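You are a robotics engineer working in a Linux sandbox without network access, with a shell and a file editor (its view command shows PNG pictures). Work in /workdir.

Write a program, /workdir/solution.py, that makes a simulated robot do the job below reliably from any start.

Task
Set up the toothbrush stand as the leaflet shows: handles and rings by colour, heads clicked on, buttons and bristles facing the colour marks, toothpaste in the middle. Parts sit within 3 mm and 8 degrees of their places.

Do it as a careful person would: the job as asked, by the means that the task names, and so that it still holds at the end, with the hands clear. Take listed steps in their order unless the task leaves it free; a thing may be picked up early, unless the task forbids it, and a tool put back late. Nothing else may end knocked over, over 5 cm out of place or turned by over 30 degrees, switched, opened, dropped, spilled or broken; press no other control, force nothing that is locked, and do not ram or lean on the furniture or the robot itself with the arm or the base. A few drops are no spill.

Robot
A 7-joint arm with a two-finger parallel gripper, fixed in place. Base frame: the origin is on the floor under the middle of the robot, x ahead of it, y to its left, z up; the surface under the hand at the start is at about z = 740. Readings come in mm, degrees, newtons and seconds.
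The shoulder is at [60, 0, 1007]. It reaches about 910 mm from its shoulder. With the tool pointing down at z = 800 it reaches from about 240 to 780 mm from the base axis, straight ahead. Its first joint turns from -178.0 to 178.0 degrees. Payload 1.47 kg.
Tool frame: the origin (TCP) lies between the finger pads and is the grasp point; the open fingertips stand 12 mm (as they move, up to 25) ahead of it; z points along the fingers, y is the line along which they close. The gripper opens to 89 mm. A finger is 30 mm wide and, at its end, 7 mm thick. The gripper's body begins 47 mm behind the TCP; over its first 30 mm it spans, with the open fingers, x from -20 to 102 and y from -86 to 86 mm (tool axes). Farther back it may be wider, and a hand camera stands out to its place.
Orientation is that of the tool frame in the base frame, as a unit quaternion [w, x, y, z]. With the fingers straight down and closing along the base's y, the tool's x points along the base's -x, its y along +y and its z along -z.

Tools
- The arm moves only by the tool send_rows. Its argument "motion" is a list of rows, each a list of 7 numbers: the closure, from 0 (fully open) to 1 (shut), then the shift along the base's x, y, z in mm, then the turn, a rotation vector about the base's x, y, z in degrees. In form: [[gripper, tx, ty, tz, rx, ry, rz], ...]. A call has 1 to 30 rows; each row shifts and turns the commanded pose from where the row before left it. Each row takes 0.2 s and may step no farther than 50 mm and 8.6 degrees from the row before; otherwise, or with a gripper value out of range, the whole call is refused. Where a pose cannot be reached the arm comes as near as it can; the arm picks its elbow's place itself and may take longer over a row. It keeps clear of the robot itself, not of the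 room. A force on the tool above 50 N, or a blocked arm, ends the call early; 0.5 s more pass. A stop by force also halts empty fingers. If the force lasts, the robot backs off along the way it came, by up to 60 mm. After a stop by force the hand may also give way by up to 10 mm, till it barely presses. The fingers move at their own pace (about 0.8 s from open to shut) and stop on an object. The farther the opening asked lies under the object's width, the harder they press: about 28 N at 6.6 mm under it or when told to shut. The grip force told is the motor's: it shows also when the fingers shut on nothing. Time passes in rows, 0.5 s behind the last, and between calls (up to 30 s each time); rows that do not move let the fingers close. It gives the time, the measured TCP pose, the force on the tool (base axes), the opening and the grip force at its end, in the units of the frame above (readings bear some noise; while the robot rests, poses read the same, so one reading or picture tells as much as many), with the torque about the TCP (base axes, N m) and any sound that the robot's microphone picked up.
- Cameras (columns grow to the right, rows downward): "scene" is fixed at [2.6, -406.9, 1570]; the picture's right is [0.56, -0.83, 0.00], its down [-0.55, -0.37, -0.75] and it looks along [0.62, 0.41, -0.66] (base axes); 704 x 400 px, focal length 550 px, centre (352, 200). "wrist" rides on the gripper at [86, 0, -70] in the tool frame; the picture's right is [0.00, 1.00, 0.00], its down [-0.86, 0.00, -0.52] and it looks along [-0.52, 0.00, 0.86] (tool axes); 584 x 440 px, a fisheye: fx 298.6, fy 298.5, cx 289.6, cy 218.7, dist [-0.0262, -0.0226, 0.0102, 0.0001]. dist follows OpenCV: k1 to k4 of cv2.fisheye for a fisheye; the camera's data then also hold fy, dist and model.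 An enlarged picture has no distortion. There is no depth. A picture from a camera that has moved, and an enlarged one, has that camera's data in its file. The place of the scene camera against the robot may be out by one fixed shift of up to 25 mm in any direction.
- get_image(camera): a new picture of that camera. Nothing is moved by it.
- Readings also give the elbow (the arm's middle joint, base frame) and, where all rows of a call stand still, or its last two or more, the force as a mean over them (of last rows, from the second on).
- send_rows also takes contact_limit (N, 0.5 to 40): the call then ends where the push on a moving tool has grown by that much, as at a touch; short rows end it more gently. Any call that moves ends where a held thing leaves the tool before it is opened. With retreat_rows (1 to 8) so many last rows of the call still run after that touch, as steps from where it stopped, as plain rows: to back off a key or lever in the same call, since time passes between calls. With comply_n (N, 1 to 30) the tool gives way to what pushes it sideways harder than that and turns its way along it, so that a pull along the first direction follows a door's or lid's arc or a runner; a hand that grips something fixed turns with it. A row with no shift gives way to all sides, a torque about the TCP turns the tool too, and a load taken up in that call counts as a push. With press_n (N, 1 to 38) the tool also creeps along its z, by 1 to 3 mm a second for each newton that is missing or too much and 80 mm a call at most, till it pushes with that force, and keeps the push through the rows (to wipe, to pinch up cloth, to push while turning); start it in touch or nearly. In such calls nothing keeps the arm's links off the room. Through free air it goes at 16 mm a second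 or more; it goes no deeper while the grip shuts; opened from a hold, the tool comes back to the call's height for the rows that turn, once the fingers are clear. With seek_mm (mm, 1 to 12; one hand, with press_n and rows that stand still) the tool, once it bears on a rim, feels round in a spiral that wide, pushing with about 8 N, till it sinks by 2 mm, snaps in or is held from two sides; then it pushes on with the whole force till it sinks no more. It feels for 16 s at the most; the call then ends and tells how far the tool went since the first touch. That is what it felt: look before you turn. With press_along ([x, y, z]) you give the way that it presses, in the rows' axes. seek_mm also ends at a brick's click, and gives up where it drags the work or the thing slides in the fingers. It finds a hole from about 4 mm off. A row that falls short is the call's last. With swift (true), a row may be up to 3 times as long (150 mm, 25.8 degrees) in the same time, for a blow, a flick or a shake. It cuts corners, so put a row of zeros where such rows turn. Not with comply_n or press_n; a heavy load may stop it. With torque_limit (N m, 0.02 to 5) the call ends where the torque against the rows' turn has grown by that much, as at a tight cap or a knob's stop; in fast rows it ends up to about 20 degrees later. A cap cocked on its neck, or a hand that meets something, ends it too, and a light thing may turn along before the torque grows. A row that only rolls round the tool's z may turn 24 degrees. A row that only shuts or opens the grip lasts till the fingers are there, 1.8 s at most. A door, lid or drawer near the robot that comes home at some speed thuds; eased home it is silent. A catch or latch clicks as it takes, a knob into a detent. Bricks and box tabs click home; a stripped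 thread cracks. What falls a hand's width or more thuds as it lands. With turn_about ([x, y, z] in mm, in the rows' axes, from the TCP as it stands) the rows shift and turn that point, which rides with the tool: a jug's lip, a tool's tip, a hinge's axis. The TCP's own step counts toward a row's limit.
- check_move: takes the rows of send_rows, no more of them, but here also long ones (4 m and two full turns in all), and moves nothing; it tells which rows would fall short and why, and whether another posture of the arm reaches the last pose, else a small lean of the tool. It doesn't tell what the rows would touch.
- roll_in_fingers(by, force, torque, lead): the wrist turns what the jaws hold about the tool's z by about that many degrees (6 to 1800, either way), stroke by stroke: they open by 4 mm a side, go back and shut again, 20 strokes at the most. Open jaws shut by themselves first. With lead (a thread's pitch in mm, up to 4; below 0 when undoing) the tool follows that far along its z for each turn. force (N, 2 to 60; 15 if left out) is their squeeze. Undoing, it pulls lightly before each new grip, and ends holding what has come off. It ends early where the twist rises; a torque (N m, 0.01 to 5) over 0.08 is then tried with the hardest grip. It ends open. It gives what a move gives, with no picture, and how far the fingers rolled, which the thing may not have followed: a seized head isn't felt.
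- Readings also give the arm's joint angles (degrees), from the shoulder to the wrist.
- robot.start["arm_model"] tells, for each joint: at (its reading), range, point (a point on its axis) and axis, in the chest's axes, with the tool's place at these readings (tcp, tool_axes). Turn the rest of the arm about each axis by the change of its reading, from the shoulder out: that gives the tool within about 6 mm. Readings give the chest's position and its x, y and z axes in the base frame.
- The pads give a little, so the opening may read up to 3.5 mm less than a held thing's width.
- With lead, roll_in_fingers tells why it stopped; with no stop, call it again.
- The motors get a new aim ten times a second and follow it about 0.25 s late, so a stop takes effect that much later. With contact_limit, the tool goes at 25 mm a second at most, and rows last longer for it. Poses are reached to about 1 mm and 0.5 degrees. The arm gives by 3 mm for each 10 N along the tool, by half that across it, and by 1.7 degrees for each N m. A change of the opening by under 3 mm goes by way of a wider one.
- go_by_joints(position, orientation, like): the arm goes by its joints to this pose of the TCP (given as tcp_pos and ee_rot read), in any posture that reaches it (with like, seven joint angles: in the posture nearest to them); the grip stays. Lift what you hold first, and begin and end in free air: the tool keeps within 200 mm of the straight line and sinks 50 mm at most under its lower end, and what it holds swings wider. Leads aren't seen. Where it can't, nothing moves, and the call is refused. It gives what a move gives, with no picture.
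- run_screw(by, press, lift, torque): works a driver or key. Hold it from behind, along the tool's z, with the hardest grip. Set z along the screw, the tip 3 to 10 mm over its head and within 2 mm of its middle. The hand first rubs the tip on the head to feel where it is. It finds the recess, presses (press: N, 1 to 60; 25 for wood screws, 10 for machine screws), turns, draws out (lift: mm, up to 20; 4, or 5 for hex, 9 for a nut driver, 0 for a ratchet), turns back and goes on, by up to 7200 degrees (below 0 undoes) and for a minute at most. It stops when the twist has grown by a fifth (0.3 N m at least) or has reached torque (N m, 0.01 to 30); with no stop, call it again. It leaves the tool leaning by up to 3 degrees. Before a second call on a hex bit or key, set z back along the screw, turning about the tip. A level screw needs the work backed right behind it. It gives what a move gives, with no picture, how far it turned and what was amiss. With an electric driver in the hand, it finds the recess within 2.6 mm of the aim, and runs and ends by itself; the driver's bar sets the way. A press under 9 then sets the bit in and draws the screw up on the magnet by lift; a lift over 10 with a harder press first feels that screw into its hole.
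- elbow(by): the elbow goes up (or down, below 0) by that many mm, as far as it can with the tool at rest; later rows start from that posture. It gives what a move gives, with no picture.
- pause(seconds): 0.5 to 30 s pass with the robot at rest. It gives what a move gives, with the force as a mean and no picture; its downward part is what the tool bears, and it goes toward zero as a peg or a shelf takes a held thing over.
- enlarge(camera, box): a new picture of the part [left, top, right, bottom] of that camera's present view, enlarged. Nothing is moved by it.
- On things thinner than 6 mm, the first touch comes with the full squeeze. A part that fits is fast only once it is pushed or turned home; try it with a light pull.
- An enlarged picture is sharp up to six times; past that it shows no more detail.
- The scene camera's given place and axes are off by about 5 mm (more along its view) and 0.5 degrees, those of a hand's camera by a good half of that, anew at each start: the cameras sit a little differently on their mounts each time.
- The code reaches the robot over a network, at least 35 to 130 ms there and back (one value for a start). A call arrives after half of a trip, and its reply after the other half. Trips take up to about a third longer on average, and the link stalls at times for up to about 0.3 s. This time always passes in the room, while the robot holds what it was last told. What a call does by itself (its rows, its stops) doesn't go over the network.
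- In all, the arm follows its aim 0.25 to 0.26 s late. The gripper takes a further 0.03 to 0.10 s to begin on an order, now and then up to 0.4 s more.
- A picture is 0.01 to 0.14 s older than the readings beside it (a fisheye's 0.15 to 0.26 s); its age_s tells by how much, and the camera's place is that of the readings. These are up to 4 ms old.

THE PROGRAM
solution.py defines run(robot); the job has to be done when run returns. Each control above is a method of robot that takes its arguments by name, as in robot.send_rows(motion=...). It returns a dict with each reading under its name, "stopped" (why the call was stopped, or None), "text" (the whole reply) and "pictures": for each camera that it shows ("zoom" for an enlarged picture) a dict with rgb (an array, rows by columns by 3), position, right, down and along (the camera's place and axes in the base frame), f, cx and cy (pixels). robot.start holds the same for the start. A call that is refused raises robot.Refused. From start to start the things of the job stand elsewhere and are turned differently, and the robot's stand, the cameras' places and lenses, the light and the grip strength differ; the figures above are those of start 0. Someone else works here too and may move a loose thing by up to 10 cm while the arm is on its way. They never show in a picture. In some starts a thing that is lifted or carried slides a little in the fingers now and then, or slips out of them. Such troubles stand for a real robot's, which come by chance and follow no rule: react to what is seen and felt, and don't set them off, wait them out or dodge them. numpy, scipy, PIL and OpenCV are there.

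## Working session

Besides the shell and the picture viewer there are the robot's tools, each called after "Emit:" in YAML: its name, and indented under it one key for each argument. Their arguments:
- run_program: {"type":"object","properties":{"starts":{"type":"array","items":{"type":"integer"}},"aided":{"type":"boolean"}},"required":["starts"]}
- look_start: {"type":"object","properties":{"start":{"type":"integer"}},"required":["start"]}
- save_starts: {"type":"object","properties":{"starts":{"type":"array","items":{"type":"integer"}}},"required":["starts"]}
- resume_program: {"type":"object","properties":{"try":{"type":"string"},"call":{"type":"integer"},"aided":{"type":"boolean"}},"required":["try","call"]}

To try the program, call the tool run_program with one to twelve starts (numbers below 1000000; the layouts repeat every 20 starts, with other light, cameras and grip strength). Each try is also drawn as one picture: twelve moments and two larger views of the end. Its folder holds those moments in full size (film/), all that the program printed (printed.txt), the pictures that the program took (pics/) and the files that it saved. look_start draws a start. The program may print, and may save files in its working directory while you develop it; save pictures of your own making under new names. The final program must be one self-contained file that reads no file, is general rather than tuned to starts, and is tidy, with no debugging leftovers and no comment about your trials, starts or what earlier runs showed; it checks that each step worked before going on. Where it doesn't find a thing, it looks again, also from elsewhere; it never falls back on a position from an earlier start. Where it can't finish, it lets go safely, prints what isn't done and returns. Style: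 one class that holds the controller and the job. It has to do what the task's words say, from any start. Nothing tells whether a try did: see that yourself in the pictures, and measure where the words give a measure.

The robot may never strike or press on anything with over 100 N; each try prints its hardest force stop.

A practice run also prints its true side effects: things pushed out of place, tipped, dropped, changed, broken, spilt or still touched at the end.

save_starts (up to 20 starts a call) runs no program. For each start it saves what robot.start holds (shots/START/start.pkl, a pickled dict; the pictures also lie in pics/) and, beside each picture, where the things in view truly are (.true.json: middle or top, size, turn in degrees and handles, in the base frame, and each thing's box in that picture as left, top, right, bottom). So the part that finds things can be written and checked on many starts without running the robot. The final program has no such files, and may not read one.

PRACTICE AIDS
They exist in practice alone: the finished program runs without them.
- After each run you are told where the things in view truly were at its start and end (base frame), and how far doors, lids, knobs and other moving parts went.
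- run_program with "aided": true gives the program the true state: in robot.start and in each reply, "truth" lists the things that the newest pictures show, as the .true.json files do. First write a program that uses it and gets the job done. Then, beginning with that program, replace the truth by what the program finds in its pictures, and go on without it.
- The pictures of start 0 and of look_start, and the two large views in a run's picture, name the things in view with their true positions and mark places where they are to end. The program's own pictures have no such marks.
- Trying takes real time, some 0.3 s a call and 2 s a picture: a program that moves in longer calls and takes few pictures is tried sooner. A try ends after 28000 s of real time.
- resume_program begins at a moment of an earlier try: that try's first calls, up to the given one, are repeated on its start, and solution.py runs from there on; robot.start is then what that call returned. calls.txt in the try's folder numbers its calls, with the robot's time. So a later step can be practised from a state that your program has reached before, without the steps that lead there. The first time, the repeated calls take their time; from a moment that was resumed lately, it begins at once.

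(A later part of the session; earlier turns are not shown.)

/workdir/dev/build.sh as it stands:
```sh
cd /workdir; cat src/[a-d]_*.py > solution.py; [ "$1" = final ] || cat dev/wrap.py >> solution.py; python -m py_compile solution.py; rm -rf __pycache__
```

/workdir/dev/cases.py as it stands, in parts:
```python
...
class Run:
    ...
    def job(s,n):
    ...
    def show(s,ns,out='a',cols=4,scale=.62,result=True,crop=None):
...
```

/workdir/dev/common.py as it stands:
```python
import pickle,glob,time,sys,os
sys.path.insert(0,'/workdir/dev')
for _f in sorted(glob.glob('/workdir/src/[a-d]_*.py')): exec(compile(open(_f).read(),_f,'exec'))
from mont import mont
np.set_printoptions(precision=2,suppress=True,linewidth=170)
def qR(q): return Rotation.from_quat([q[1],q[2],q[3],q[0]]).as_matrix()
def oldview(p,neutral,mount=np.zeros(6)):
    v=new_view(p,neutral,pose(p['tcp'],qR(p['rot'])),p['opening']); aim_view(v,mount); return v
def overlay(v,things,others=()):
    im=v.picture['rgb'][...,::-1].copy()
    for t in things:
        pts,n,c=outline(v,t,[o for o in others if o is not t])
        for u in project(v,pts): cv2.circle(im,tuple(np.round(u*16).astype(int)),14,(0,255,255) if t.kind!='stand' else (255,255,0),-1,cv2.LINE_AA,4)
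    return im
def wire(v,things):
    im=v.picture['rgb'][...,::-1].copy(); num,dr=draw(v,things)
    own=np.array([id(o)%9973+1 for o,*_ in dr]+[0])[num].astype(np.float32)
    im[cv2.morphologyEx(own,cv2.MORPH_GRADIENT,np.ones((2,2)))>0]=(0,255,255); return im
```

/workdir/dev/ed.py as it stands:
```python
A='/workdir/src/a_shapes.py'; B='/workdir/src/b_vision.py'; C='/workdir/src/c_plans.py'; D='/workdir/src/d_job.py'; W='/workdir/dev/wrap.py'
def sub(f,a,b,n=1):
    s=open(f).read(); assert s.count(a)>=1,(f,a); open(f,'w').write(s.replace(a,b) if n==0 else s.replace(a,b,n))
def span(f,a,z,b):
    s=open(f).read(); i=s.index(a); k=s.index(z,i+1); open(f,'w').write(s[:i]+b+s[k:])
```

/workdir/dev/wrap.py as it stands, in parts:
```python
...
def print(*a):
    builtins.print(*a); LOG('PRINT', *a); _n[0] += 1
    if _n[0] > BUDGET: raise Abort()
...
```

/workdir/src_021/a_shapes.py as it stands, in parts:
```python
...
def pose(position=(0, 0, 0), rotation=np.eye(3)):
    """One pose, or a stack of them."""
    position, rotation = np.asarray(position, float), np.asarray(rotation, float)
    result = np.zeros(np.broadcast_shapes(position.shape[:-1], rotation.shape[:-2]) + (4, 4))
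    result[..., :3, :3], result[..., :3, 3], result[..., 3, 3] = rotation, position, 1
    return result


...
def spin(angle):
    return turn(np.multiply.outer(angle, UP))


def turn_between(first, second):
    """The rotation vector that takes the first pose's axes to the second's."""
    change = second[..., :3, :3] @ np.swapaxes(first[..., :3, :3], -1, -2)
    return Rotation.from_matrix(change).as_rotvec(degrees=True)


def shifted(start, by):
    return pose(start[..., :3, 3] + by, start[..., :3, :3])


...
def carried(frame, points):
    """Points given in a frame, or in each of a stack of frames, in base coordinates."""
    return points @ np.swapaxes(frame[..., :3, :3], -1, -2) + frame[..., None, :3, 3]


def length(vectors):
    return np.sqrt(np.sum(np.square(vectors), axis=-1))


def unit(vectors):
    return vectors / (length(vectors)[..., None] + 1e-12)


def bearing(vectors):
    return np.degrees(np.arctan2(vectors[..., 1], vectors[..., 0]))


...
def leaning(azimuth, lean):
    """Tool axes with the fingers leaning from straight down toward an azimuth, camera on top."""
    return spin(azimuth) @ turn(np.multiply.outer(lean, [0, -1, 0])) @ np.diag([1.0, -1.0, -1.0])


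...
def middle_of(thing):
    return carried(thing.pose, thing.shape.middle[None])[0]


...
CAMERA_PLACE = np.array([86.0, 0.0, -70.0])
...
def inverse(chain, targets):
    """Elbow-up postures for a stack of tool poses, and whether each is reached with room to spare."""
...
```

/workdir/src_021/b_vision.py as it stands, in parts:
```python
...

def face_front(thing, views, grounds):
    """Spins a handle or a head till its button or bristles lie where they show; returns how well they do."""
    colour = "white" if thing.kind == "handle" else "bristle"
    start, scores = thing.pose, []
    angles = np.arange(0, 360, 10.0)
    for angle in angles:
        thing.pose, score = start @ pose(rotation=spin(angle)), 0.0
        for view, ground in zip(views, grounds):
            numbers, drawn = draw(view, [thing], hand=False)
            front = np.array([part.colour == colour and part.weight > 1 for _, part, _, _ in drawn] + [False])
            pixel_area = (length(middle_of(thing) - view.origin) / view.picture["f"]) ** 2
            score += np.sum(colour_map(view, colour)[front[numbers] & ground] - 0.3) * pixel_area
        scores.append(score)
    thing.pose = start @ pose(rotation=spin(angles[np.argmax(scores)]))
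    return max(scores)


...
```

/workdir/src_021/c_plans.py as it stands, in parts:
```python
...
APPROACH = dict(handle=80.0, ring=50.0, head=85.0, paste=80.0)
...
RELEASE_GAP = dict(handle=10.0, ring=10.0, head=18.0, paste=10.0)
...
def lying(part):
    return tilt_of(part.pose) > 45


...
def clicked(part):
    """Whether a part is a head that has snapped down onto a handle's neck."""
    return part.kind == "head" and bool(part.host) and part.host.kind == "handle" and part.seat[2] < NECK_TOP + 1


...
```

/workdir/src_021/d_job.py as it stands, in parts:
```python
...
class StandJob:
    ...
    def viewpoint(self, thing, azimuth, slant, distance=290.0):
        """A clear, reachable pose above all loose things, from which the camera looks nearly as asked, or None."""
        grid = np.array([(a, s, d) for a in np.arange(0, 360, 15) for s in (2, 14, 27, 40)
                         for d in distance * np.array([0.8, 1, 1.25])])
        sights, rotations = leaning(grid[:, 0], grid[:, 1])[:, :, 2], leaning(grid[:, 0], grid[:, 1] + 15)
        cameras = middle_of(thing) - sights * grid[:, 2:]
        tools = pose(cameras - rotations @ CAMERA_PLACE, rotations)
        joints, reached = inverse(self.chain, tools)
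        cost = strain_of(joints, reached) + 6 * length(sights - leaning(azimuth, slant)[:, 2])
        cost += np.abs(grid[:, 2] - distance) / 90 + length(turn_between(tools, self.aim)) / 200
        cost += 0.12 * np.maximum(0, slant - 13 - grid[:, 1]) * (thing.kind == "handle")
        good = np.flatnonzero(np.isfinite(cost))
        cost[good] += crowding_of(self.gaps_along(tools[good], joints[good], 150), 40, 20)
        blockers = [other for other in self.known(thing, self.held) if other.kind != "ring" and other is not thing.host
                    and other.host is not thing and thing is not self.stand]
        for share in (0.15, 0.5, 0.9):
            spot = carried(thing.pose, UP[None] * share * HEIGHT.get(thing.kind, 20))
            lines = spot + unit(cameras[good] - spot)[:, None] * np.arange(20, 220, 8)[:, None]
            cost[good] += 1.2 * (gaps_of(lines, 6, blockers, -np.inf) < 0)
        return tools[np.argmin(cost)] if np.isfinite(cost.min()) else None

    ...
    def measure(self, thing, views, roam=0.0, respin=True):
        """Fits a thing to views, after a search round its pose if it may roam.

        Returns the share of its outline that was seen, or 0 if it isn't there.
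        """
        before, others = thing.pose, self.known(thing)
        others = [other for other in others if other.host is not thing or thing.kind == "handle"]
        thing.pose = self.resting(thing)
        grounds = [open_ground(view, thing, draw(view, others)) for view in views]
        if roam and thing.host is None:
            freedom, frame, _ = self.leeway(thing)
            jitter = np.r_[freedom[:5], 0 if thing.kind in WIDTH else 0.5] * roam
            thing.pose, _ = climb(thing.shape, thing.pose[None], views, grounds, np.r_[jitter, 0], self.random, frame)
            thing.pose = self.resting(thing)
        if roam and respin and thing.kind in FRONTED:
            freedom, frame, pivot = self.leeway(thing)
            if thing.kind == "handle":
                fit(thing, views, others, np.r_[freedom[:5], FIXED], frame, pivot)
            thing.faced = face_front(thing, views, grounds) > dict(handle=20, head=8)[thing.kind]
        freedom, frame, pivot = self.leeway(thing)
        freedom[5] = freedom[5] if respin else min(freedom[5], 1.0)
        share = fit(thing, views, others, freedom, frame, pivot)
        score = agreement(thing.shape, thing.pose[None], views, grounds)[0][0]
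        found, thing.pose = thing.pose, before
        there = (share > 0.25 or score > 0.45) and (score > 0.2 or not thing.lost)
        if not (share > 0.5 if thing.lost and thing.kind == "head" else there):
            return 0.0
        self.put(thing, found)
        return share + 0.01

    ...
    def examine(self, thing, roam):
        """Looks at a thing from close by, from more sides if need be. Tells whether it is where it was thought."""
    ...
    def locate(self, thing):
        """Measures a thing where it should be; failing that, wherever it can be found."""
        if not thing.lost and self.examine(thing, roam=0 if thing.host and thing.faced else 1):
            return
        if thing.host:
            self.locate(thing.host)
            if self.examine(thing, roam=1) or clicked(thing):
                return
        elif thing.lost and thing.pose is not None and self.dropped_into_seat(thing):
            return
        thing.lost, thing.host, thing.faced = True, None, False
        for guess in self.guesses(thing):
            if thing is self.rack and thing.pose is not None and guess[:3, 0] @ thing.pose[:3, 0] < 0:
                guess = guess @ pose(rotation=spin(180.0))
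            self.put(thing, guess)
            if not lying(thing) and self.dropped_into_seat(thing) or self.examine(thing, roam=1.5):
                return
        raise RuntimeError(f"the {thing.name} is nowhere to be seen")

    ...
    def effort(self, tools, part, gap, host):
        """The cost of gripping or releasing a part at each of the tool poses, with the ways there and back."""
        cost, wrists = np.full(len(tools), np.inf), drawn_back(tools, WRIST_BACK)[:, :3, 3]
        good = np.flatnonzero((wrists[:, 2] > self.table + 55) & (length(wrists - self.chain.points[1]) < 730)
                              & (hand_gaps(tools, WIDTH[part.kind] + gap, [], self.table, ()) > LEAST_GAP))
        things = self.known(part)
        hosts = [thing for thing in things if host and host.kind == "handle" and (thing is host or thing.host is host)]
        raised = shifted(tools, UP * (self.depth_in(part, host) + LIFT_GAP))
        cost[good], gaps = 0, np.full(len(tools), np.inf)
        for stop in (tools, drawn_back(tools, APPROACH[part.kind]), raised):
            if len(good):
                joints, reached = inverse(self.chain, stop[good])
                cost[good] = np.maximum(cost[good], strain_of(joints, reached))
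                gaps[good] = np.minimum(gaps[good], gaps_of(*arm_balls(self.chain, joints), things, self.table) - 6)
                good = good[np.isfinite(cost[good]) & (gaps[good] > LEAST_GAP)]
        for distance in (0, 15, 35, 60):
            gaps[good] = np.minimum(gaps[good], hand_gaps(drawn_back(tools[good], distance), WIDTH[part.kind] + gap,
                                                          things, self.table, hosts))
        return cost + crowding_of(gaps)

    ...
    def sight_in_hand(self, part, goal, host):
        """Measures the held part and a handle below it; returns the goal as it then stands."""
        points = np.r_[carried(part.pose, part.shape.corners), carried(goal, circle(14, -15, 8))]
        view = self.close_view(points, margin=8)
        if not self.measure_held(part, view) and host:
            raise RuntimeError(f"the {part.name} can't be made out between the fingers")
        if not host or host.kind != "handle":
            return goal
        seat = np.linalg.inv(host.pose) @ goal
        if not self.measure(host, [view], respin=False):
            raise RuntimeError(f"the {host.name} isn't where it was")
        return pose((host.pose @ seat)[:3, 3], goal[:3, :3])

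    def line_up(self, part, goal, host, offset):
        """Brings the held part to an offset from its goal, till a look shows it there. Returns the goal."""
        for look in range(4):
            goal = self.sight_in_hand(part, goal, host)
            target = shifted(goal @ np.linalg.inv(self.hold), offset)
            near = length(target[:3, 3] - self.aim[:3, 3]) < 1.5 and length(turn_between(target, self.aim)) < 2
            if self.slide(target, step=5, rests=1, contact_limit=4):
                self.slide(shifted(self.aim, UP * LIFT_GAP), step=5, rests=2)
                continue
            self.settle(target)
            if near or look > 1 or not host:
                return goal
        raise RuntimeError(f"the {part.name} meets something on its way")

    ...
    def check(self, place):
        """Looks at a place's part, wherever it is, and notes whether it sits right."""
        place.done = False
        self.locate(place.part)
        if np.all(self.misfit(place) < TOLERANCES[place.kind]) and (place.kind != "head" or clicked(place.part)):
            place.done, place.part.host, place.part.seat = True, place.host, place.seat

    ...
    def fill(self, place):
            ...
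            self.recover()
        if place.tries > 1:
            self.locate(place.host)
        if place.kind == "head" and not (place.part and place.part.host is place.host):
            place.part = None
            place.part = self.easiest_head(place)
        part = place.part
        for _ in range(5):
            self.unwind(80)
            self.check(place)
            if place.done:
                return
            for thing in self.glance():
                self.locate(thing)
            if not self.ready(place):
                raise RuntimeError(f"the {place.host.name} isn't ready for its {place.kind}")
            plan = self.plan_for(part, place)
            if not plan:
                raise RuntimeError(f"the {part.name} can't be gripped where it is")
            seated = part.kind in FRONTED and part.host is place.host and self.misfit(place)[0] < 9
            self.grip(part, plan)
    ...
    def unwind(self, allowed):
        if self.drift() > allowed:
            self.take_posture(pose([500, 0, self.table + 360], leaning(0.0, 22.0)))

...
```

```bash
cd /workdir; cat > /tmp/e1.py <<'E'
exec(open('/workdir/dev/ed.py').read())
sub(B,'''    """Spins a handle or a head till its button or bristles lie where they show; returns how well they do."""
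    colour = "white" if thing.kind == "handle" else "bristle"
''','''    """Spins a handle or a head till its button or bristles lie where they show. Tells whether they do show.

    If they don't, its spin stays as it is, unless they ought to show at that spin.
    """
    colour, least = ("white", 20) if thing.kind == "handle" else ("bristle", 8)
''')
sub(B,'''    thing.pose = start @ pose(rotation=spin(angles[np.argmax(scores)]))
    return max(scores)
''','''    shown = max(scores) > least
    thing.pose = start @ pose(rotation=spin(angles[np.argmax(scores) if shown or scores[0] < -least / 2 else 0]))
    return shown
''')
sub(D,'''face_front(thing, views, grounds) > dict(handle=20, head=8)[thing.kind]''','face_front(thing, views, grounds)')
sub(D,'''self.examine(thing, roam=0 if thing.host and thing.faced else 1)''','self.examine(thing, roam=1)')
span(D,'''        """A clear, reachable pose above all loose things''','''        cameras = middle_of''','''        """A clear, reachable pose above all loose things, from which the camera looks nearly as asked, or None.

        A handle's far side can be seen as well, with a slant below zero: the camera then looks back under the hand.
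        """
        slants = (2, 14, 27, 40) + (-14, -27, -40) * (thing.kind == "handle" and not lying(thing))
        grid = np.array([(a, s, d) for a in np.arange(0, 360, 15) for s in slants
                         for d in distance * np.array([0.8, 1, 1.25])])
        sights = leaning(grid[:, 0], grid[:, 1])[:, :, 2]
        rotations = leaning(grid[:, 0], grid[:, 1] + np.where(grid[:, 1] < 0, 26, 15))
''')
sub(D,'slant - 13 - grid[:, 1])','slant - 13 - np.abs(grid[:, 1]))')
sub(D,'for distance in (0, 15, 35, 60):','for distance in APPROACH[part.kind] * np.array([0, 0.2, 0.45, 0.7, 1]):')
sub(D,'''        """Measures the held part and a handle below it; returns the goal as it then stands."""''','''        """Measures the held part and a handle below it; returns the goal as it then stands.

        On the table, any spin will do.
        """''')
sub(D,'''        if not host or host.kind != "handle":
            return goal
''','''        if not host:
            return goal @ pose(rotation=spin(bearing((np.linalg.inv(goal) @ part.pose)[:3, 0])))
        if host.kind != "handle":
            return goal
''')
sub(D,'''            target = shifted(goal @ np.linalg.inv(self.hold), offset)
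            near = length(target[:3, 3] - self.aim[:3, 3]) < 1.5 and length(turn_between(target, self.aim)) < 2
''','''            release = goal @ np.linalg.inv(self.hold)
            target, swing = shifted(release, offset), length(turn_between(release, self.aim))
            if swing > 5 and np.isinf(self.effort(release[None], part, RELEASE_GAP[part.kind], host)[0]):
                raise RuntimeError(f"the {part.name} sits too far askew in the fingers")
            near = length(target[:3, 3] - self.aim[:3, 3]) < 1.5 and swing < 2
''')
sub(D,'''            self.unwind(80)
            self.check(place)
''','''            self.unwind(80)
            if place.kind == "head" and not clicked(part):
                self.check(place.after.after)
            self.check(place)
''')
E
python /tmp/e1.py; sh dev/build.sh; export OMP_NUM_THREADS=1 OPENBLAS_NUM_THREADS=1; cat > /tmp/t3.py <<'E'
import sys
exec(open('/workdir/dev/cases.py').read())
r=Run('022_start69')
for n in (38,70,104,122,395,403,411,419):
    j,t,V,c=r.job(n); j.aim=j.tool; j.reading=dict(opening=37.0)
    out=[]
    for aside in (0,70,-70,140):
        T=j.viewpoint(t,bearing(t.pose[:3,1])+aside,40); cam=carried(T,CAMERA_PLACE[None])[0]
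        out.append('front %.2f d %.0f q4 %.0f'%(-unit(cam-middle_of(t))@t.pose[:3,1],length(cam-middle_of(t)),inverse(j.chain,T[None])[0][0][3]))
    print(n,t.name,out)
E
timeout 200 python /tmp/t3.py
```

```text
38 red handle ['front 0.04 d 290 q4 78', 'front 0.06 d 290 q4 81', 'front 0.10 d 232 q4 63', 'front -0.41 d 290 q4 136']
70 teal handle ['front 0.23 d 290 q4 66', 'front 0.06 d 290 q4 80', 'front 0.15 d 290 q4 64', 'front -0.41 d 290 q4 140']
104 purple handle ['front 0.45 d 232 q4 64', 'front 0.22 d 232 q4 70', 'front 0.19 d 232 q4 67', 'front -0.41 d 290 q4 142']
122 orange handle ['front 0.45 d 232 q4 71', 'front 0.22 d 290 q4 57', 'front 0.19 d 290 q4 57', 'front -0.41 d 290 q4 138']
395 red handle ['front -0.19 d 290 q4 118', 'front -0.19 d 290 q4 118', 'front -0.41 d 290 q4 86', 'front -0.41 d 290 q4 136']
403 teal handle ['front 0.24 d 290 q4 64', 'front -0.28 d 290 q4 132', 'front -0.36 d 290 q4 76', 'front -0.40 d 290 q4 140']
411 purple handle ['front 0.24 d 290 q4 84', 'front -0.19 d 290 q4 118', 'front -0.15 d 290 q4 64', 'front -0.41 d 290 q4 141']
419 orange handle ['front 0.34 d 290 q4 55', 'front 0.20 d 290 q4 55', 'front 0.20 d 290 q4 55', 'front -0.43 d 290 q4 138']
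```

```bash
cd /workdir; export OMP_NUM_THREADS=1 OPENBLAS_NUM_THREADS=1; (timeout 560 python dev/mock.py 0 1 2 3 4 > /tmp/o1.txt 2>&1 & timeout 560 python dev/mock.py 5 6 7 8 9 > /tmp/o2.txt 2>&1; wait); cat /tmp/o1.txt /tmp/o2.txt
```

```text
The stand is set up.
0 76s miss [] calls 298 rows 1933 elb 26 drift [17 17 18] gap [14 15] h18:0.4 h*18:5.1 h18:0.4 h18:0.4 h45:1.9 r25:2.3 r15:1.0 r15:1.1 r15:1.1 H20:0.9 H20:0.8 H20:0.8 H20:0.9 p45:1.4
The stand is set up.
1 66s miss ['leaflet'] calls 300 rows 1918 elb 20 drift [16 17 17] gap [12 12] h18:0.2 h*30:5.2 h18:0.4 h18:0.2 h30:0.6 r15:1.2 r15:2.1 r15:1.4 r15:1.6 H30:1.3 H20:1.1 H20:1.1 H20:1.2 p30:1.9
The stand is set up.
2 76s miss ['leaflet'] calls 305 rows 2233 elb 24 drift [17 17 18] gap [12 13] h30:0.7 h18:0.8 h18:1.1 h18:1.2 r15:1.6 r15:2.8 r15:2.0 r15:1.5 H20:1.0 H20:0.9 H20:1.4 H30:2.1 p45:2.1
The stand is set up.
3 113s miss ['leaflet'] calls 287 rows 1900 elb 22 drift [18 18 18] gap [12 15] h30:2.1 h18:0.8 h18:0.2 h18:0.4 r35:2.3 r25:1.5 r15:1.0 r15:1.2 H30:3.1(49) H20:1.3(55) H20:1.0 H20:1.0 p45:1.4
The stand is set up.
4 104s miss ['leaflet'] calls 308 rows 2170 elb 22 drift [17 18 18] gap [14 15] h18:0.3 h*30:5.6 h18:0.5 h18:1.0 h18:0.7 r25:2.3 r15:1.1 r15:1.0 r15:1.3 H20:0.9 H20:0.9 H20:1.1 H20:1.3 p45:1.9
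The stand is set up.
5 65s miss [] calls 303 rows 1833 elb 26 drift [17 17 20] gap [12 12] h18:0.2 h18:1.1 h18:0.2 h18:0.6 r15:1.3 r15:1.9 r15:1.1 r15:1.5 H20:1.9 H20:1.9 H30:1.3 H20:0.7 p30:2.4
The stand is set up.
6 70s miss ['leaflet'] calls 276 rows 1800 elb 20 drift [17 18 32] gap [12 13] h30:0.2 h18:0.3 h18:0.2 h30:0.7 r25:1.3 r15:1.3 r15:1.4 r15:2.1 H30:1.4 H20:1.0 H20:1.0 H20:1.0 p45:1.4
The stand is set up.
7 102s miss ['leaflet'] calls 328 rows 2337 elb 28 drift [16 16 17] gap [11 14] h30:2.0 h18:0.5 h18:0.4 h30:1.1 r25:1.4 r15:1.0 r15:1.0 r15:1.4 H*20:7.4 H30:1.8 H40:4.2(53) H20:2.1 H20:1.4 p45:1.3
The stand is set up.
8 97s miss [] calls 282 rows 1826 elb 21 drift [17 17 18] gap [ 7 14] h30:0.4 h30:1.3 h18:0.8 h18:0.6 r25:1.5 r15:1.1 r15:2.8 r15:1.7 H20:0.9 H20:0.8 H20:0.8 H20:0.9 p45:1.1
The stand is set up.
9 127s miss ['leaflet'] calls 363 rows 2554 elb 27 drift [15 16 17] gap [15 15] h30:1.4 h18:1.2 h18:0.7 h18:1.3 r15:0.9 r15:1.0 r15:1.1 r15:1.2 H*20:7.0 H20:1.3 H*20:7.0 H20:1.4 H*20:7.0 H20:1.4 H*20:7.0 H20:1.4 p45:2.2
```

```bash
cd /workdir; export OMP_NUM_THREADS=1 OPENBLAS_NUM_THREADS=1; (timeout 570 python dev/mock.py 10 11 12 13 14 > /tmp/o1.txt 2>&1 & timeout 570 python dev/mock.py 15 16 17 18 19 > /tmp/o2.txt 2>&1; wait); cat /tmp/o1.txt /tmp/o2.txt
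```

```text
The stand is set up.
10 86s miss ['leaflet'] calls 304 rows 2054 elb 25 drift [17 17 18] gap [15 15] h45:1.2 h30:0.8 h30:3.0 h30:0.6 r35:2.9(54) r25:1.8 r15:1.0 r15:1.3 H*20:8.0 H40:2.5 H40:3.0 H20:1.5(53) H20:0.9 p45:1.1(54)
The stand is set up.
11 135s miss ['leaflet'] calls 362 rows 2589 elb 27 drift [14 16 17] gap [13 15] h18:2.7 h18:3.6(50) h18:1.1 h18:1.5 r15:1.3 r15:1.4 r15:1.0 r15:1.3 H*20:7.3 H20:1.4 H*20:7.6 H20:1.6 H*20:7.2 H20:1.3 H*20:7.0 H20:1.3 p30:2.2
The stand is set up.
12 121s miss ['leaflet'] calls 336 rows 2458 elb 23 drift [18 18 18] gap [14 15] h30:0.7 h18:0.5 h18:0.4 h18:0.8 r25:1.2 r15:0.9 r15:1.0 r15:1.2 H*20:7.1 H20:1.4 H*20:6.9 H20:1.2 H20:3.2 H20:4.6 p45:1.3
The stand is set up.
13 139s miss ['leaflet'] calls 292 rows 2074 elb 21 drift [16 17 17] gap [15 15] h18:1.7 h18:1.6 h18:1.4 h30:1.5 r15:1.9 r15:1.1 r15:1.2 r15:1.1 H20:1.4 H20:1.4 H20:1.4 H20:1.4 p30:2.1
The stand is set up.
15 80s miss ['leaflet'] calls 297 rows 2022 elb 22 drift [17 17 18] gap [10 15] h30:1.2 h*45:7.0 h18:0.4 h18:1.2 h18:0.4 r35:2.4 r25:1.7 r15:1.6 r15:1.2 H30:2.5 H20:1.2 H20:1.2 H20:1.2 p45:1.6
The stand is set up.
16 92s miss ['leaflet', 'red ring'] calls 310 rows 2188 elb 26 drift [17 23 43] gap [ 6 15] h*18:5.3 h30:0.6 h18:3.0 h18:1.2 h18:0.7 r25:4.9 r15:1.2 r15:0.9 r15:1.6 H20:1.6 H20:1.4 H20:1.3 H20:1.3 p45:1.6
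The stand is set up.
17 152s miss ['leaflet'] calls 293 rows 2091 elb 22 drift [16 17 17] gap [14 15] h18:0.5 h18:0.3 h30:4.3(47) h18:0.7 r15:1.3 r15:1.2 r15:1.0 r15:1.6 H30:2.6 H20:1.7(39) H20:1.8 H20:1.5 p45:1.5
The stand is set up.
18 143s miss ['leaflet'] calls 335 rows 2346 elb 23 drift [17 17 20] gap [13 13] h30:2.0 h18:1.3 h*18:5.2 h18:0.7 h18:1.5 r15:1.4 r15:1.3 r15:1.0 r15:1.3 H30:2.1 H20:3.7 H30:1.9 H*20:7.1 H20:1.3 p30:1.9
The stand is set up.
19 92s miss ['leaflet'] calls 298 rows 1792 elb 27 drift [15 15 16] gap [12 13] h18:0.2 h18:0.2 h18:0.6 h18:0.5 r15:1.4 r15:1.6 r15:0.9 r15:1.1 H30:2.0 H20:1.9 H20:4.7(48) H20:0.6 p30:2.5
```

Emit:
run_program:
  starts: [69,49,31,32,33,34]
  aided: true

```text
start 69: the program ran to its end; ended at 2149 s after 1159 calls; force stops 0; side effects: none; picture: runs/023_start69/film.png
truly, at the start (base frame, mm): toothbrush stand middle [698.0, -33.0, 766.0], turned 110.0 degrees; toothpaste dispenser middle [746.0, -475.0, 811.0], turned 143.0 degrees; red toothbrush handle middle [728.0, 176.0, 824.0], turned -79.0 degrees; red ring middle [501.0, -393.0, 744.0], turned -97.0 degrees; teal toothbrush handle middle [469.0, 142.0, 824.0], turned -105.0 degrees; teal ring middle [555.0, -202.0, 744.0], turned -44.0 degrees; purple toothbrush handle middle [600.0, 278.0, 824.0], turned -123.0 degrees; purple ring middle [512.0, -246.0, 744.0], turned 102.0 degrees; orange toothbrush handle middle [657.0, 172.0, 824.0], turned -43.0 degrees; orange ring middle [538.0, -98.0, 744.0], turned -159.0 degrees; brush head middle [674.0, -290.0, 786.0], turned -91.0 degrees; brush head middle [674.0, -336.0, 786.0], turned -91.0 degrees; brush head middle [673.0, -382.0, 786.0], turned -91.0 degrees; brush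 head middle [672.0, -428.0, 786.0], turned -91.0 degrees
truly, at the end (base frame, mm): toothbrush stand middle [699.0, -33.0, 766.0], turned 110.0 degrees; toothpaste dispenser middle [900.0, -293.0, 758.0], turned -179.0 degrees; red toothbrush handle middle [744.0, -153.0, 846.0], turned 110.0 degrees; red ring middle [745.0, -153.0, 906.0], turned -95.0 degrees; teal toothbrush handle middle [722.0, -95.0, 846.0], turned 108.0 degrees; teal ring middle [722.0, -94.0, 906.0], turned -46.0 degrees; purple toothbrush handle middle [676.0, 29.0, 846.0], turned 110.0 degrees; purple ring middle [677.0, 29.0, 906.0], turned 99.0 degrees; orange toothbrush handle middle [654.0, 87.0, 846.0], turned 113.0 degrees; orange ring middle [595.0, 74.0, 744.0], turned 21.0 degrees; brush head middle [745.0, -152.0, 947.0], turned 111.0 degrees; brush head middle [496.0, -228.0, 747.0], turned -146.0 degrees; brush head middle [723.0, -94.0, 947.0], turned 110.0 degrees; brush head middle [678.0, 30.0, 947.0], turned 110.0 degrees
Setback: the purple handle slipped out of the fingers.
Setback: the orange ring slipped out of the fingers.
Setback: the orange ring can't be gripped where it is.
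Setback: the orange ring can't be gripped where it is.
Setback: the orange ring can't be gripped where it is.
Setback: the orange ring can't be gripped where it is.
Setback: the orange ring can't be gripped where it is.
Setback: the orange ring can't be gripped where it is.
Setback: the head meets something on its way.
Setback: the head slipped out of the fingers.
Setback: the paste slipped out of the fingers.
Setback: the paste is nowhere to be seen.
Setback: the paste is nowhere to be seen.
Setback: the paste is nowhere to be seen.
Setback: the paste is nowhere to be seen.
ABORTED

start 49: the program ran to its end; ended at 1835 s after 980 calls; force stops 0; side effects: none; picture: runs/023_start49/film.png
truly, at the start (base frame, mm): toothbrush stand middle [698.0, -34.0, 766.0], turned 110.0 degrees; toothpaste dispenser middle [746.0, -476.0, 811.0], turned 143.0 degrees; red toothbrush handle middle [728.0, 176.0, 824.0], turned -79.0 degrees; red ring middle [501.0, -394.0, 744.0], turned -97.0 degrees; teal toothbrush handle middle [469.0, 142.0, 824.0], turned -105.0 degrees; teal ring middle [554.0, -202.0, 744.0], turned -44.0 degrees; purple toothbrush handle middle [600.0, 278.0, 824.0], turned -123.0 degrees; purple ring middle [512.0, -246.0, 744.0], turned 102.0 degrees; orange toothbrush handle middle [657.0, 172.0, 824.0], turned -43.0 degrees; orange ring middle [538.0, -98.0, 744.0], turned -159.0 degrees; brush head middle [674.0, -290.0, 786.0], turned -91.0 degrees; brush head middle [673.0, -336.0, 786.0], turned -91.0 degrees; brush head middle [673.0, -382.0, 786.0], turned -91.0 degrees; brush head middle [672.0, -428.0, 786.0], turned -91.0 degrees
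truly, at the end (base frame, mm): toothbrush stand middle [698.0, -34.0, 766.0], turned 110.0 degrees; toothpaste dispenser middle [698.0, -34.0, 833.0], turned 144.0 degrees; red toothbrush handle middle [743.0, -153.0, 846.0], turned 110.0 degrees; red ring middle [742.0, -152.0, 906.0], turned -97.0 degrees; teal toothbrush handle middle [722.0, -96.0, 846.0], turned 109.0 degrees; teal ring middle [722.0, -96.0, 906.0], turned -49.0 degrees; purple toothbrush handle middle [676.0, 28.0, 846.0], turned 111.0 degrees; purple ring middle [675.0, 28.0, 906.0], turned 102.0 degrees; orange toothbrush handle middle [654.0, 86.0, 846.0], turned 111.0 degrees; orange ring middle [653.0, 86.0, 906.0], turned -162.0 degrees; brush head middle [744.0, -152.0, 947.0], turned 110.0 degrees; brush head middle [723.0, -95.0, 947.0], turned 110.0 degrees; brush head middle [655.0, 86.0, 947.0], turned 110.0 degrees; brush head middle [677.0, 28.0, 947.0], turned 110.0 degrees; brush head rack middle [676.0, -357.0, 751.0], turned -91.0 degrees
Setback: the purple ring is no longer where it was.
Setback: the head slipped out of the fingers.
Setback: the head slipped out of the fingers.
Setback: the paste slipped out of the fingers.
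The stand is set up.

start 31: the program ran to its end; ended at 2361 s after 1208 calls; force stops 0; side effects: none; picture: runs/023_start31/film.png
truly, at the start (base frame, mm): toothbrush stand middle [752.0, 35.0, 766.0], turned 87.0 degrees; toothpaste dispenser middle [620.0, -135.0, 811.0], turned -50.0 degrees; red toothbrush handle middle [524.0, 339.0, 824.0], turned -95.0 degrees; red ring middle [484.0, -313.0, 744.0], turned 97.0 degrees; teal toothbrush handle middle [633.0, 146.0, 824.0], turned -90.0 degrees; teal ring middle [520.0, -26.0, 744.0], turned 91.0 degrees; purple toothbrush handle middle [598.0, 336.0, 824.0], turned -103.0 degrees; purple ring middle [446.0, -194.0, 744.0], turned 77.0 degrees; orange toothbrush handle middle [607.0, 98.0, 824.0], turned -87.0 degrees; orange ring middle [501.0, -216.0, 744.0], turned 154.0 degrees; brush head middle [699.0, -251.0, 786.0], turned -111.0 degrees; brush head middle [682.0, -294.0, 786.0], turned -111.0 degrees; brush head middle [666.0, -337.0, 786.0], turned -111.0 degrees; brush head middle [650.0, -380.0, 786.0], turned -111.0 degrees
truly, at the end (base frame, mm): toothbrush stand middle [752.0, 35.0, 766.0], turned 87.0 degrees; toothpaste dispenser middle [752.0, 36.0, 833.0], turned 64.0 degrees; red toothbrush handle middle [747.0, -92.0, 846.0], turned 88.0 degrees; red ring middle [747.0, -93.0, 906.0], turned -165.0 degrees; teal toothbrush handle middle [749.0, -31.0, 846.0], turned 87.0 degrees; teal ring middle [713.0, -36.0, 766.0], turned 70.0 degrees; purple toothbrush handle middle [755.0, 102.0, 846.0], turned 79.0 degrees; purple ring middle [755.0, 102.0, 906.0], turned 56.0 degrees; orange toothbrush handle middle [758.0, 164.0, 846.0], turned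 87.0 degrees; orange ring middle [758.0, 164.0, 906.0], turned 141.0 degrees; brush head middle [760.0, 164.0, 947.0], turned 87.0 degrees; brush head middle [552.0, -86.0, 747.0], turned 13.0 degrees; brush head middle [757.0, 102.0, 947.0], turned 87.0 degrees; brush head middle [748.0, -93.0, 947.0], turned 87.0 degrees; brush head rack middle [676.0, -315.0, 751.0], turned -111.0 degrees
Setback: the teal handle slid down in the fingers.
Setback: the red ring slipped out of the fingers.
Setback: the teal ring slipped out of the fingers.
Setback: the teal ring can't be gripped where it is.
Setback: the teal ring can't be gripped where it is.
Setback: the teal ring can't be gripped where it is.
Setback: the teal ring can't be gripped where it is.
Setback: the teal ring can't be gripped where it is.
Setback: the teal ring can't be gripped where it is.
Setback: the purple handle isn't ready for its head.
Setback: the head slipped out of the fingers.
Setback: the paste slipped out of the fingers.
Not done: teal ring, teal head.

start 32: the program ran to its end; ended at 1347 s after 741 calls; force stops 0; side effects: none; picture: runs/023_start32/film.png
truly, at the start (base frame, mm): toothbrush stand middle [661.0, 2.0, 766.0], turned 179.0 degrees; toothpaste dispenser middle [770.0, -298.0, 811.0], turned 86.0 degrees; red toothbrush handle middle [733.0, 136.0, 824.0], turned -63.0 degrees; red ring middle [583.0, -438.0, 744.0], turned -41.0 degrees; teal toothbrush handle middle [551.0, 184.0, 824.0], turned -90.0 degrees; teal ring middle [550.0, -289.0, 744.0], turned -43.0 degrees; purple toothbrush handle middle [701.0, 225.0, 824.0], turned -126.0 degrees; purple ring middle [588.0, -247.0, 744.0], turned 164.0 degrees; orange toothbrush handle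 middle [631.0, 162.0, 824.0], turned -113.0 degrees; orange ring middle [659.0, -133.0, 744.0], turned -117.0 degrees; brush head middle [649.0, -281.0, 786.0], turned -70.0 degrees; brush head middle [665.0, -324.0, 786.0], turned -70.0 degrees; brush head middle [681.0, -367.0, 786.0], turned -70.0 degrees; brush head middle [697.0, -410.0, 786.0], turned -70.0 degrees
truly, at the end (base frame, mm): toothbrush stand middle [661.0, 2.0, 766.0], turned 179.0 degrees; toothpaste dispenser middle [660.0, 3.0, 833.0], turned 56.0 degrees; red toothbrush handle middle [789.0, 2.0, 846.0], turned 178.0 degrees; red ring middle [789.0, 2.0, 906.0], turned -35.0 degrees; teal toothbrush handle middle [727.0, 1.0, 846.0], turned -179.0 degrees; teal ring middle [727.0, 1.0, 906.0], turned -168.0 degrees; purple toothbrush handle middle [596.0, 3.0, 846.0], turned 178.0 degrees; purple ring middle [609.0, -26.0, 766.0], turned 159.0 degrees; orange toothbrush handle middle [534.0, 4.0, 846.0], turned -179.0 degrees; orange ring middle [534.0, 4.0, 906.0], turned -112.0 degrees; brush head middle [789.0, 3.0, 947.0], turned 179.0 degrees; brush head middle [727.0, 3.0, 947.0], turned 179.0 degrees; brush head middle [533.0, 5.0, 947.0], turned 178.0 degrees; brush head middle [697.0, -410.0, 786.0], turned -70.0 degrees
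Setback: the teal ring slipped out of the fingers.
Setback: the purple ring slipped out of the fingers.
Setback: the purple ring can't be gripped where it is.
Setback: the purple ring can't be gripped where it is.
Setback: the purple ring can't be gripped where it is.
Setback: the purple ring can't be gripped where it is.
Setback: the purple ring can't be gripped where it is.
Setback: the purple ring can't be gripped where it is.
Not done: purple ring, purple head.

start 33: the program ran to its end; ended at 1524 s after 775 calls; force stops 0; side effects: none; picture: runs/023_start33/film.png
truly, at the start (base frame, mm): toothbrush stand middle [693.0, -3.0, 766.0], turned 76.0 degrees; toothpaste dispenser middle [758.0, -281.0, 811.0], turned -65.0 degrees; red toothbrush handle middle [731.0, 261.0, 824.0], turned -48.0 degrees; red ring middle [514.0, -237.0, 744.0], turned 84.0 degrees; teal toothbrush handle middle [471.0, 188.0, 824.0], turned -103.0 degrees; teal ring middle [564.0, -58.0, 744.0], turned 80.0 degrees; purple toothbrush handle middle [652.0, 286.0, 824.0], turned -135.0 degrees; purple ring middle [537.0, -134.0, 744.0], turned 88.0 degrees; orange toothbrush handle middle [571.0, 191.0, 824.0], turned -98.0 degrees; orange ring middle [459.0, 19.0, 744.0], turned -119.0 degrees; brush head middle [605.0, -247.0, 786.0], turned -73.0 degrees; brush head middle [618.0, -291.0, 786.0], turned -73.0 degrees; brush head middle [632.0, -335.0, 786.0], turned -73.0 degrees; brush head middle [645.0, -379.0, 786.0], turned -73.0 degrees
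truly, at the end (base frame, mm): toothbrush stand middle [693.0, -3.0, 766.0], turned 76.0 degrees; toothpaste dispenser middle [693.0, -2.0, 833.0], turned -87.0 degrees; red toothbrush handle middle [664.0, -127.0, 846.0], turned 75.0 degrees; red ring middle [663.0, -127.0, 906.0], turned 77.0 degrees; teal toothbrush handle middle [678.0, -67.0, 846.0], turned 76.0 degrees; teal ring middle [678.0, -67.0, 906.0], turned 76.0 degrees; purple toothbrush handle middle [709.0, 61.0, 846.0], turned 77.0 degrees; purple ring middle [709.0, 60.0, 906.0], turned 79.0 degrees; orange toothbrush handle middle [724.0, 121.0, 846.0], turned 77.0 degrees; orange ring middle [724.0, 121.0, 906.0], turned -145.0 degrees; brush head middle [726.0, 121.0, 947.0], turned 76.0 degrees; brush head middle [711.0, 61.0, 947.0], turned 76.0 degrees; brush head middle [680.0, -67.0, 947.0], turned 76.0 degrees; brush head middle [665.0, -128.0, 947.0], turned 76.0 degrees
Setback: the purple handle slid down in the fingers.
The stand is set up.

start 34: the program ran to its end; ended at 1668 s after 892 calls; force stops 0; side effects: none; picture: runs/023_start34/film.png
truly, at the start (base frame, mm): toothbrush stand middle [716.0, 85.0, 766.0], turned 173.0 degrees; toothpaste dispenser middle [444.0, -203.0, 811.0], turned -27.0 degrees; red toothbrush handle middle [620.0, 428.0, 824.0], turned -39.0 degrees; red ring middle [511.0, -276.0, 744.0], turned 156.0 degrees; teal toothbrush handle middle [488.0, 226.0, 824.0], turned -71.0 degrees; teal ring middle [599.0, -35.0, 744.0], turned -68.0 degrees; purple toothbrush handle middle [619.0, 340.0, 824.0], turned -139.0 degrees; purple ring middle [615.0, -195.0, 744.0], turned 13.0 degrees; orange toothbrush handle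 middle [670.0, 283.0, 824.0], turned -88.0 degrees; orange ring middle [651.0, -80.0, 744.0], turned -86.0 degrees; brush head middle [722.0, -198.0, 786.0], turned -83.0 degrees; brush head middle [727.0, -244.0, 786.0], turned -83.0 degrees; brush head middle [733.0, -290.0, 786.0], turned -83.0 degrees; brush head middle [739.0, -335.0, 786.0], turned -83.0 degrees
truly, at the end (base frame, mm): toothbrush stand middle [716.0, 85.0, 766.0], turned 173.0 degrees; toothpaste dispenser middle [716.0, 85.0, 833.0], turned 15.0 degrees; red toothbrush handle middle [843.0, 71.0, 846.0], turned 174.0 degrees; red ring middle [843.0, 71.0, 906.0], turned 139.0 degrees; teal toothbrush handle middle [782.0, 78.0, 846.0], turned 175.0 degrees; teal ring middle [782.0, 77.0, 906.0], turned -55.0 degrees; purple toothbrush handle middle [650.0, 93.0, 846.0], turned 174.0 degrees; purple ring middle [650.0, 93.0, 906.0], turned 13.0 degrees; orange toothbrush handle middle [589.0, 100.0, 846.0], turned 175.0 degrees; orange ring middle [589.0, 100.0, 906.0], turned -80.0 degrees; brush head middle [589.0, 102.0, 947.0], turned 173.0 degrees; brush head middle [843.0, 73.0, 947.0], turned 174.0 degrees; brush head middle [782.0, 79.0, 947.0], turned 173.0 degrees; brush head middle [650.0, 94.0, 947.0], turned 173.0 degrees; brush head rack middle [731.0, -267.0, 751.0], turned -83.0 degrees
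Setback: the red handle slipped out of the fingers.
Setback: the red handle is no longer where it was.
Setback: the head slipped out of the fingers.
The stand is set up.
```

```bash
cd /workdir; grep -v '^   \.' runs/023_start31/log.txt | grep -n 'purple\|PRINT' | cut -c1-220 | tail -60
```

```text
199:M268 purple handle on stand P177 f953 ok q 0.83 0.77 moved [-0.3 -0.3  0.5] [-0.   0.1 -0.6]  err [ 0.2  1.  -0.5] yaw 8 tilt 0/0
200:M270 purple handle on stand P178 f1184 ok q 0.85 0.78 moved [ 0.   0.1 -0. ] [0. 0. 0.]  err [ 0.2  1.  -0.5] yaw 8 tilt 0/0
201:FIT purple handle [1.3 0.2 0.2 8.6]
203:PLAN purple handle to stand lean 18 slant 0 cost 2.1 [754.5 101.4 762. ]
204:FIT purple handle [1.3 0.2 0.2 8.6]
205:M272 purple handle on stand P180 f1396 ok q 0.82 -0.13 moved [ 0.4 -0.   0.2] [-0.1  0.   0.1]  err [ 0.6  1.1 -0.3] yaw 8 tilt 0/0
206:M274 purple handle on stand P181 f1189 ok q 0.89 0.53 moved [-0.   0.1  0.4] [ 0.  -0.1  3. ]  err [ 1.1  1.5 -0.2] yaw 11 tilt 0/0
207:M276 purple handle on stand P182 f1254 ok q 0.80 0.69 moved [-1.1 -0.3  0.1] [-0.   0.3 -2. ]  err [ 0.5  1.2 -0.1] yaw 9 tilt 0/0
208:M278 purple handle on stand P183 f964 ok q 0.82 0.74 moved [-0.2 -0.3  0.2] [-0.1  0.1  1.2]  err [0.4 1.  0.1] yaw 10 tilt 0/0
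209:M280 purple handle on stand P184 f1186 ok q 0.80 0.76 moved [ 0.1  0.  -0.1] [ 0.1 -0.   0.8]  err [0.5 1.  0. ] yaw 11 tilt 0/0
210:FIT purple handle [0.9 0.3 0.2 2.7]
211:M282 purple handle on stand P185 f1180 ok q 0.90 0.53 moved [ 0.7  0.2 -0.2] [ 0.  -0.3 -0.3]  err [ 0.7  1.2 -0.2] yaw 11 tilt 0/0
212:M284 purple handle on stand P186 f1241 ok q 0.87 0.70 moved [-0.   0.2 -0.3] [ 0.1  0.1 -1.5]  err [ 0.8  1.3 -0.5] yaw 9 tilt 0/0
213:M286 purple handle on stand P187 f955 ok q 0.81 0.78 moved [-0.5 -0.6  0.4] [-0.2  0.1  6. ]  err [ 0.5  1.  -0.1] yaw 15 tilt 0/0
214:M288 purple handle on stand P188 f1182 ok q 0.80 0.78 moved [ 0.   0.1 -0.1] [0.1 0.  0.2]  err [ 0.6  1.  -0.2] yaw 16 tilt 0/0
215:M290 purple handle on stand P189 f1823 ok q 0.90 0.56 moved [ 0.5  0.1 -0.1] [ 0.  -0.2 -0. ]  err [ 0.7  1.1 -0.3] yaw 16 tilt 0/0
216:M291 purple ring on handle P189 f1823 ok q 0.79 0.75 moved [-0.2 -0.1 -0.4] [-0.  0.  0.]  err [-0.2  0.9  0.5] yaw 0 tilt 0/0
217:FIT purple ring [0.1 0.  0.1 0. ]
218:M293 purple handle on stand P190 f1197 ok q 0.89 0.58 moved [0.3 0.  0.1] [ 0.  -0.1 -0.9]  err [ 0.9  1.1 -0.2] yaw 15 tilt 0/0
219:M295 purple handle on stand P191 f1247 ok q 0.85 0.69 moved [-0.4  0.1  0.1] [ 0.1  0.2 -4.7]  err [ 0.7  0.9 -0.1] yaw 10 tilt 0/0
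220:M297 purple handle on stand P192 f955 ok q 0.84 0.73 moved [-0.  -0.2 -0.2] [-0.2  0.1 -0.4]  err [ 0.8  1.1 -0.3] yaw 10 tilt 0/0
221:M299 purple handle on stand P193 f1187 ok q 0.85 0.75 moved [-0.1  0.1  0. ] [0.  0.  0.7]  err [ 0.8  1.1 -0.3] yaw 10 tilt 0/0
222:PLAN head to purple handle lean 20 slant 0 cost 1.6 [753.9 101.  911.4]
225:M301 purple handle on stand P194 f1177 ok q 0.90 0.54 moved [0.5 0.1 0.1] [ 0.1 -0.3  0.6]  err [ 0.8  1.  -0.2] yaw 11 tilt 0/0
226:M303 purple handle on stand P195 f1249 ok q 0.87 0.70 moved [-0.3  0.1 -0.1] [ 0.   0.2 -0.2]  err [ 0.8  1.1 -0.4] yaw 11 tilt 0/0
227:M305 purple handle on stand P196 f953 ok q 0.85 0.75 moved [-0.2 -0.3  0.2] [-0.1  0.1  0.8]  err [ 0.7  1.  -0.2] yaw 12 tilt 0/0
228:M307 purple handle on stand P197 f1167 ok q 0.84 0.76 moved [-0.1  0.1  0. ] [0.1 0.  0.1]  err [ 0.6  1.  -0.2] yaw 12 tilt 0/0
229:FIT purple handle [0.6 0.1 0.2 3.2]
232:PLAN head to purple handle lean 20 slant 0 cost 1.6 [753.8 100.8 911.5]
235:PRINT Setback: the head slipped out of the fingers.
251:M332 purple handle on stand P219 f1190 ok q 0.90 0.53 moved [ 0.6  0.1 -0.1] [ 0.  -0.3  0.1]  err [ 0.8  1.1 -0.2] yaw 12 tilt 0/0
252:M334 purple handle on stand P220 f1246 ok q 0.86 0.71 moved [-0.6 -0.   0.4] [ 0.1  0.1 -0.5]  err [0.4 1.  0.1] yaw 11 tilt 0/0
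253:M336 purple handle on stand P221 f946 ok q 0.83 0.76 moved [-0.1 -0.2 -0.1] [-0.2  0.1 -0.7]  err [0.5 1.1 0. ] yaw 11 tilt 0/0
254:M338 purple handle on stand P222 f1174 ok q 0.82 0.76 moved [ 0.1  0.1 -0. ] [ 0.  -0.  -1.2]  err [0.6 1.1 0. ] yaw 9 tilt 0/0
258:M340 purple handle on stand P223 f1182 ok q 0.90 0.54 moved [ 0.5 -0.2 -0.2] [ 0.1 -0.3  1.4]  err [ 0.7  0.8 -0.2] yaw 11 tilt 0/0
259:M342 purple handle on stand P224 f1240 ok q 0.87 0.70 moved [-0.3  0.1  0.2] [ 0.1  0.2 -0. ]  err [ 0.6  0.7 -0. ] yaw 11 tilt 0/0
260:M344 purple handle on stand P225 f951 ok q 0.83 0.76 moved [-0.4 -0.6  0.1] [-0.3  0.2  1.6]  err [0.4 0.6 0.1] yaw 12 tilt 0/0
261:M346 purple handle on stand P226 f1171 ok q 0.81 0.78 moved [0.  0.  0.1] [-0.   0.   0.6]  err [0.5 0.6 0.2] yaw 13 tilt 0/0
262:FIT purple handle [1.1 0.5 0.  4.5]
268:M358 purple handle on stand P231 f1171 ok q 0.91 0.55 moved [ 0.9  0.8 -0.4] [ 0.3 -0.4  0.2]  err [ 0.9  1.  -0.2] yaw 13 tilt 0/0
269:M360 purple handle on stand P232 f1249 ok q 0.87 0.70 moved [-0.2  0.1 -0.2] [ 0.   0.2 -1.5]  err [ 0.9  1.1 -0.4] yaw 12 tilt 0/0
270:M362 purple handle on stand P233 f952 ok q 0.79 0.76 moved [-0.   0.1 -0.4] [-0.1  0.2  0.2]  err [ 1.2  1.3 -0.8] yaw 12 tilt 0/0
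271:M364 purple handle on stand P234 f1186 ok q 0.74 0.76 moved [-0.1  0.1 -0.1] [ 0.1  0.  -1.5]  err [ 1.   1.3 -0.9] yaw 10 tilt 0/0
272:FIT purple handle [0.3 0.6 0.2 1.9]
275:PLAN head to purple handle lean 20 slant 0 cost 1.6 [754.2 101.1 910.8]
279:M384 purple handle on stand P240 f1823 ok q 0.82 -0.10 moved [-0.   1.1 -0. ] [-0.1  0.2  0. ]  err [ 0.6  0.2 -0.3] yaw 10 tilt 0/0
281:FIT purple head [0.  0.  0.5 1.6]
307:PRINT Setback: the paste slipped out of the fingers.
309:CAL [0.9, 1.05, 1.4, -0.13, 0.35, 0.06] table 740.00 ('red', 'teal', 'purple', 'orange') (np.float64(0.88448828520746), 0) [751.6  35.8 740. ] 87.4 err [-0.4  0.8 -0. ] yaw 0 tilt 0/0
333:M468 purple handle on stand P290 f1173 ok q 0.90 0.54 moved [0.8 0.9 0.1] [ 0.3 -0.4  1.5]  err [ 0.9  0.7 -0.2] yaw 12 tilt 0/0
334:M470 purple handle on stand P291 f961 ok q 0.83 0.67 moved [-0.6 -0.1  0.1] [ 0.   0.2 -3.4]  err [ 0.5  0.5 -0.2] yaw 8 tilt 0/0
335:M472 purple handle on stand P292 f960 ok q 0.82 0.72 moved [-0. -0. -0.] [-0.1  0.1 -1. ]  err [ 0.6  0.6 -0.2] yaw 7 tilt 0/0
336:M474 purple handle on stand P293 f1207 ok q 0.84 0.74 moved [-0.   0.  -0.1] [0. 0. 0.]  err [ 0.6  0.6 -0.2] yaw 7 tilt 0/0
337:FIT purple handle [1.5 0.1 0.2 3.8]
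338:M476 purple handle on stand P294 f1823 ok q 0.89 0.54 moved [ 0.5 -0.2 -0. ] [-0.1 -0.2  0.2]  err [ 0.9  0.5 -0.3] yaw 7 tilt 0/0
339:M477 purple ring on handle P294 f1823 ok q 0.83 0.66 moved [-0.3  0.1 -0.5] [-0.  -0.1  0. ]  err [-0.3  0.5  0. ] yaw 0 tilt 0/0
340:FIT purple ring [0.3 0.5 0.1 0. ]
341:M479 purple handle on stand P295 f1823 ok q 0.80 0.00 moved [-0.6 -0.2 -0. ] [-0.1  0.4 -0. ]  err [ 0.8  0.5 -0.3] yaw 7 tilt 0/0
343:FIT purple head [0.1 0.1 0.2 1.2]
356:PRINT Not done: teal ring, teal head.
```

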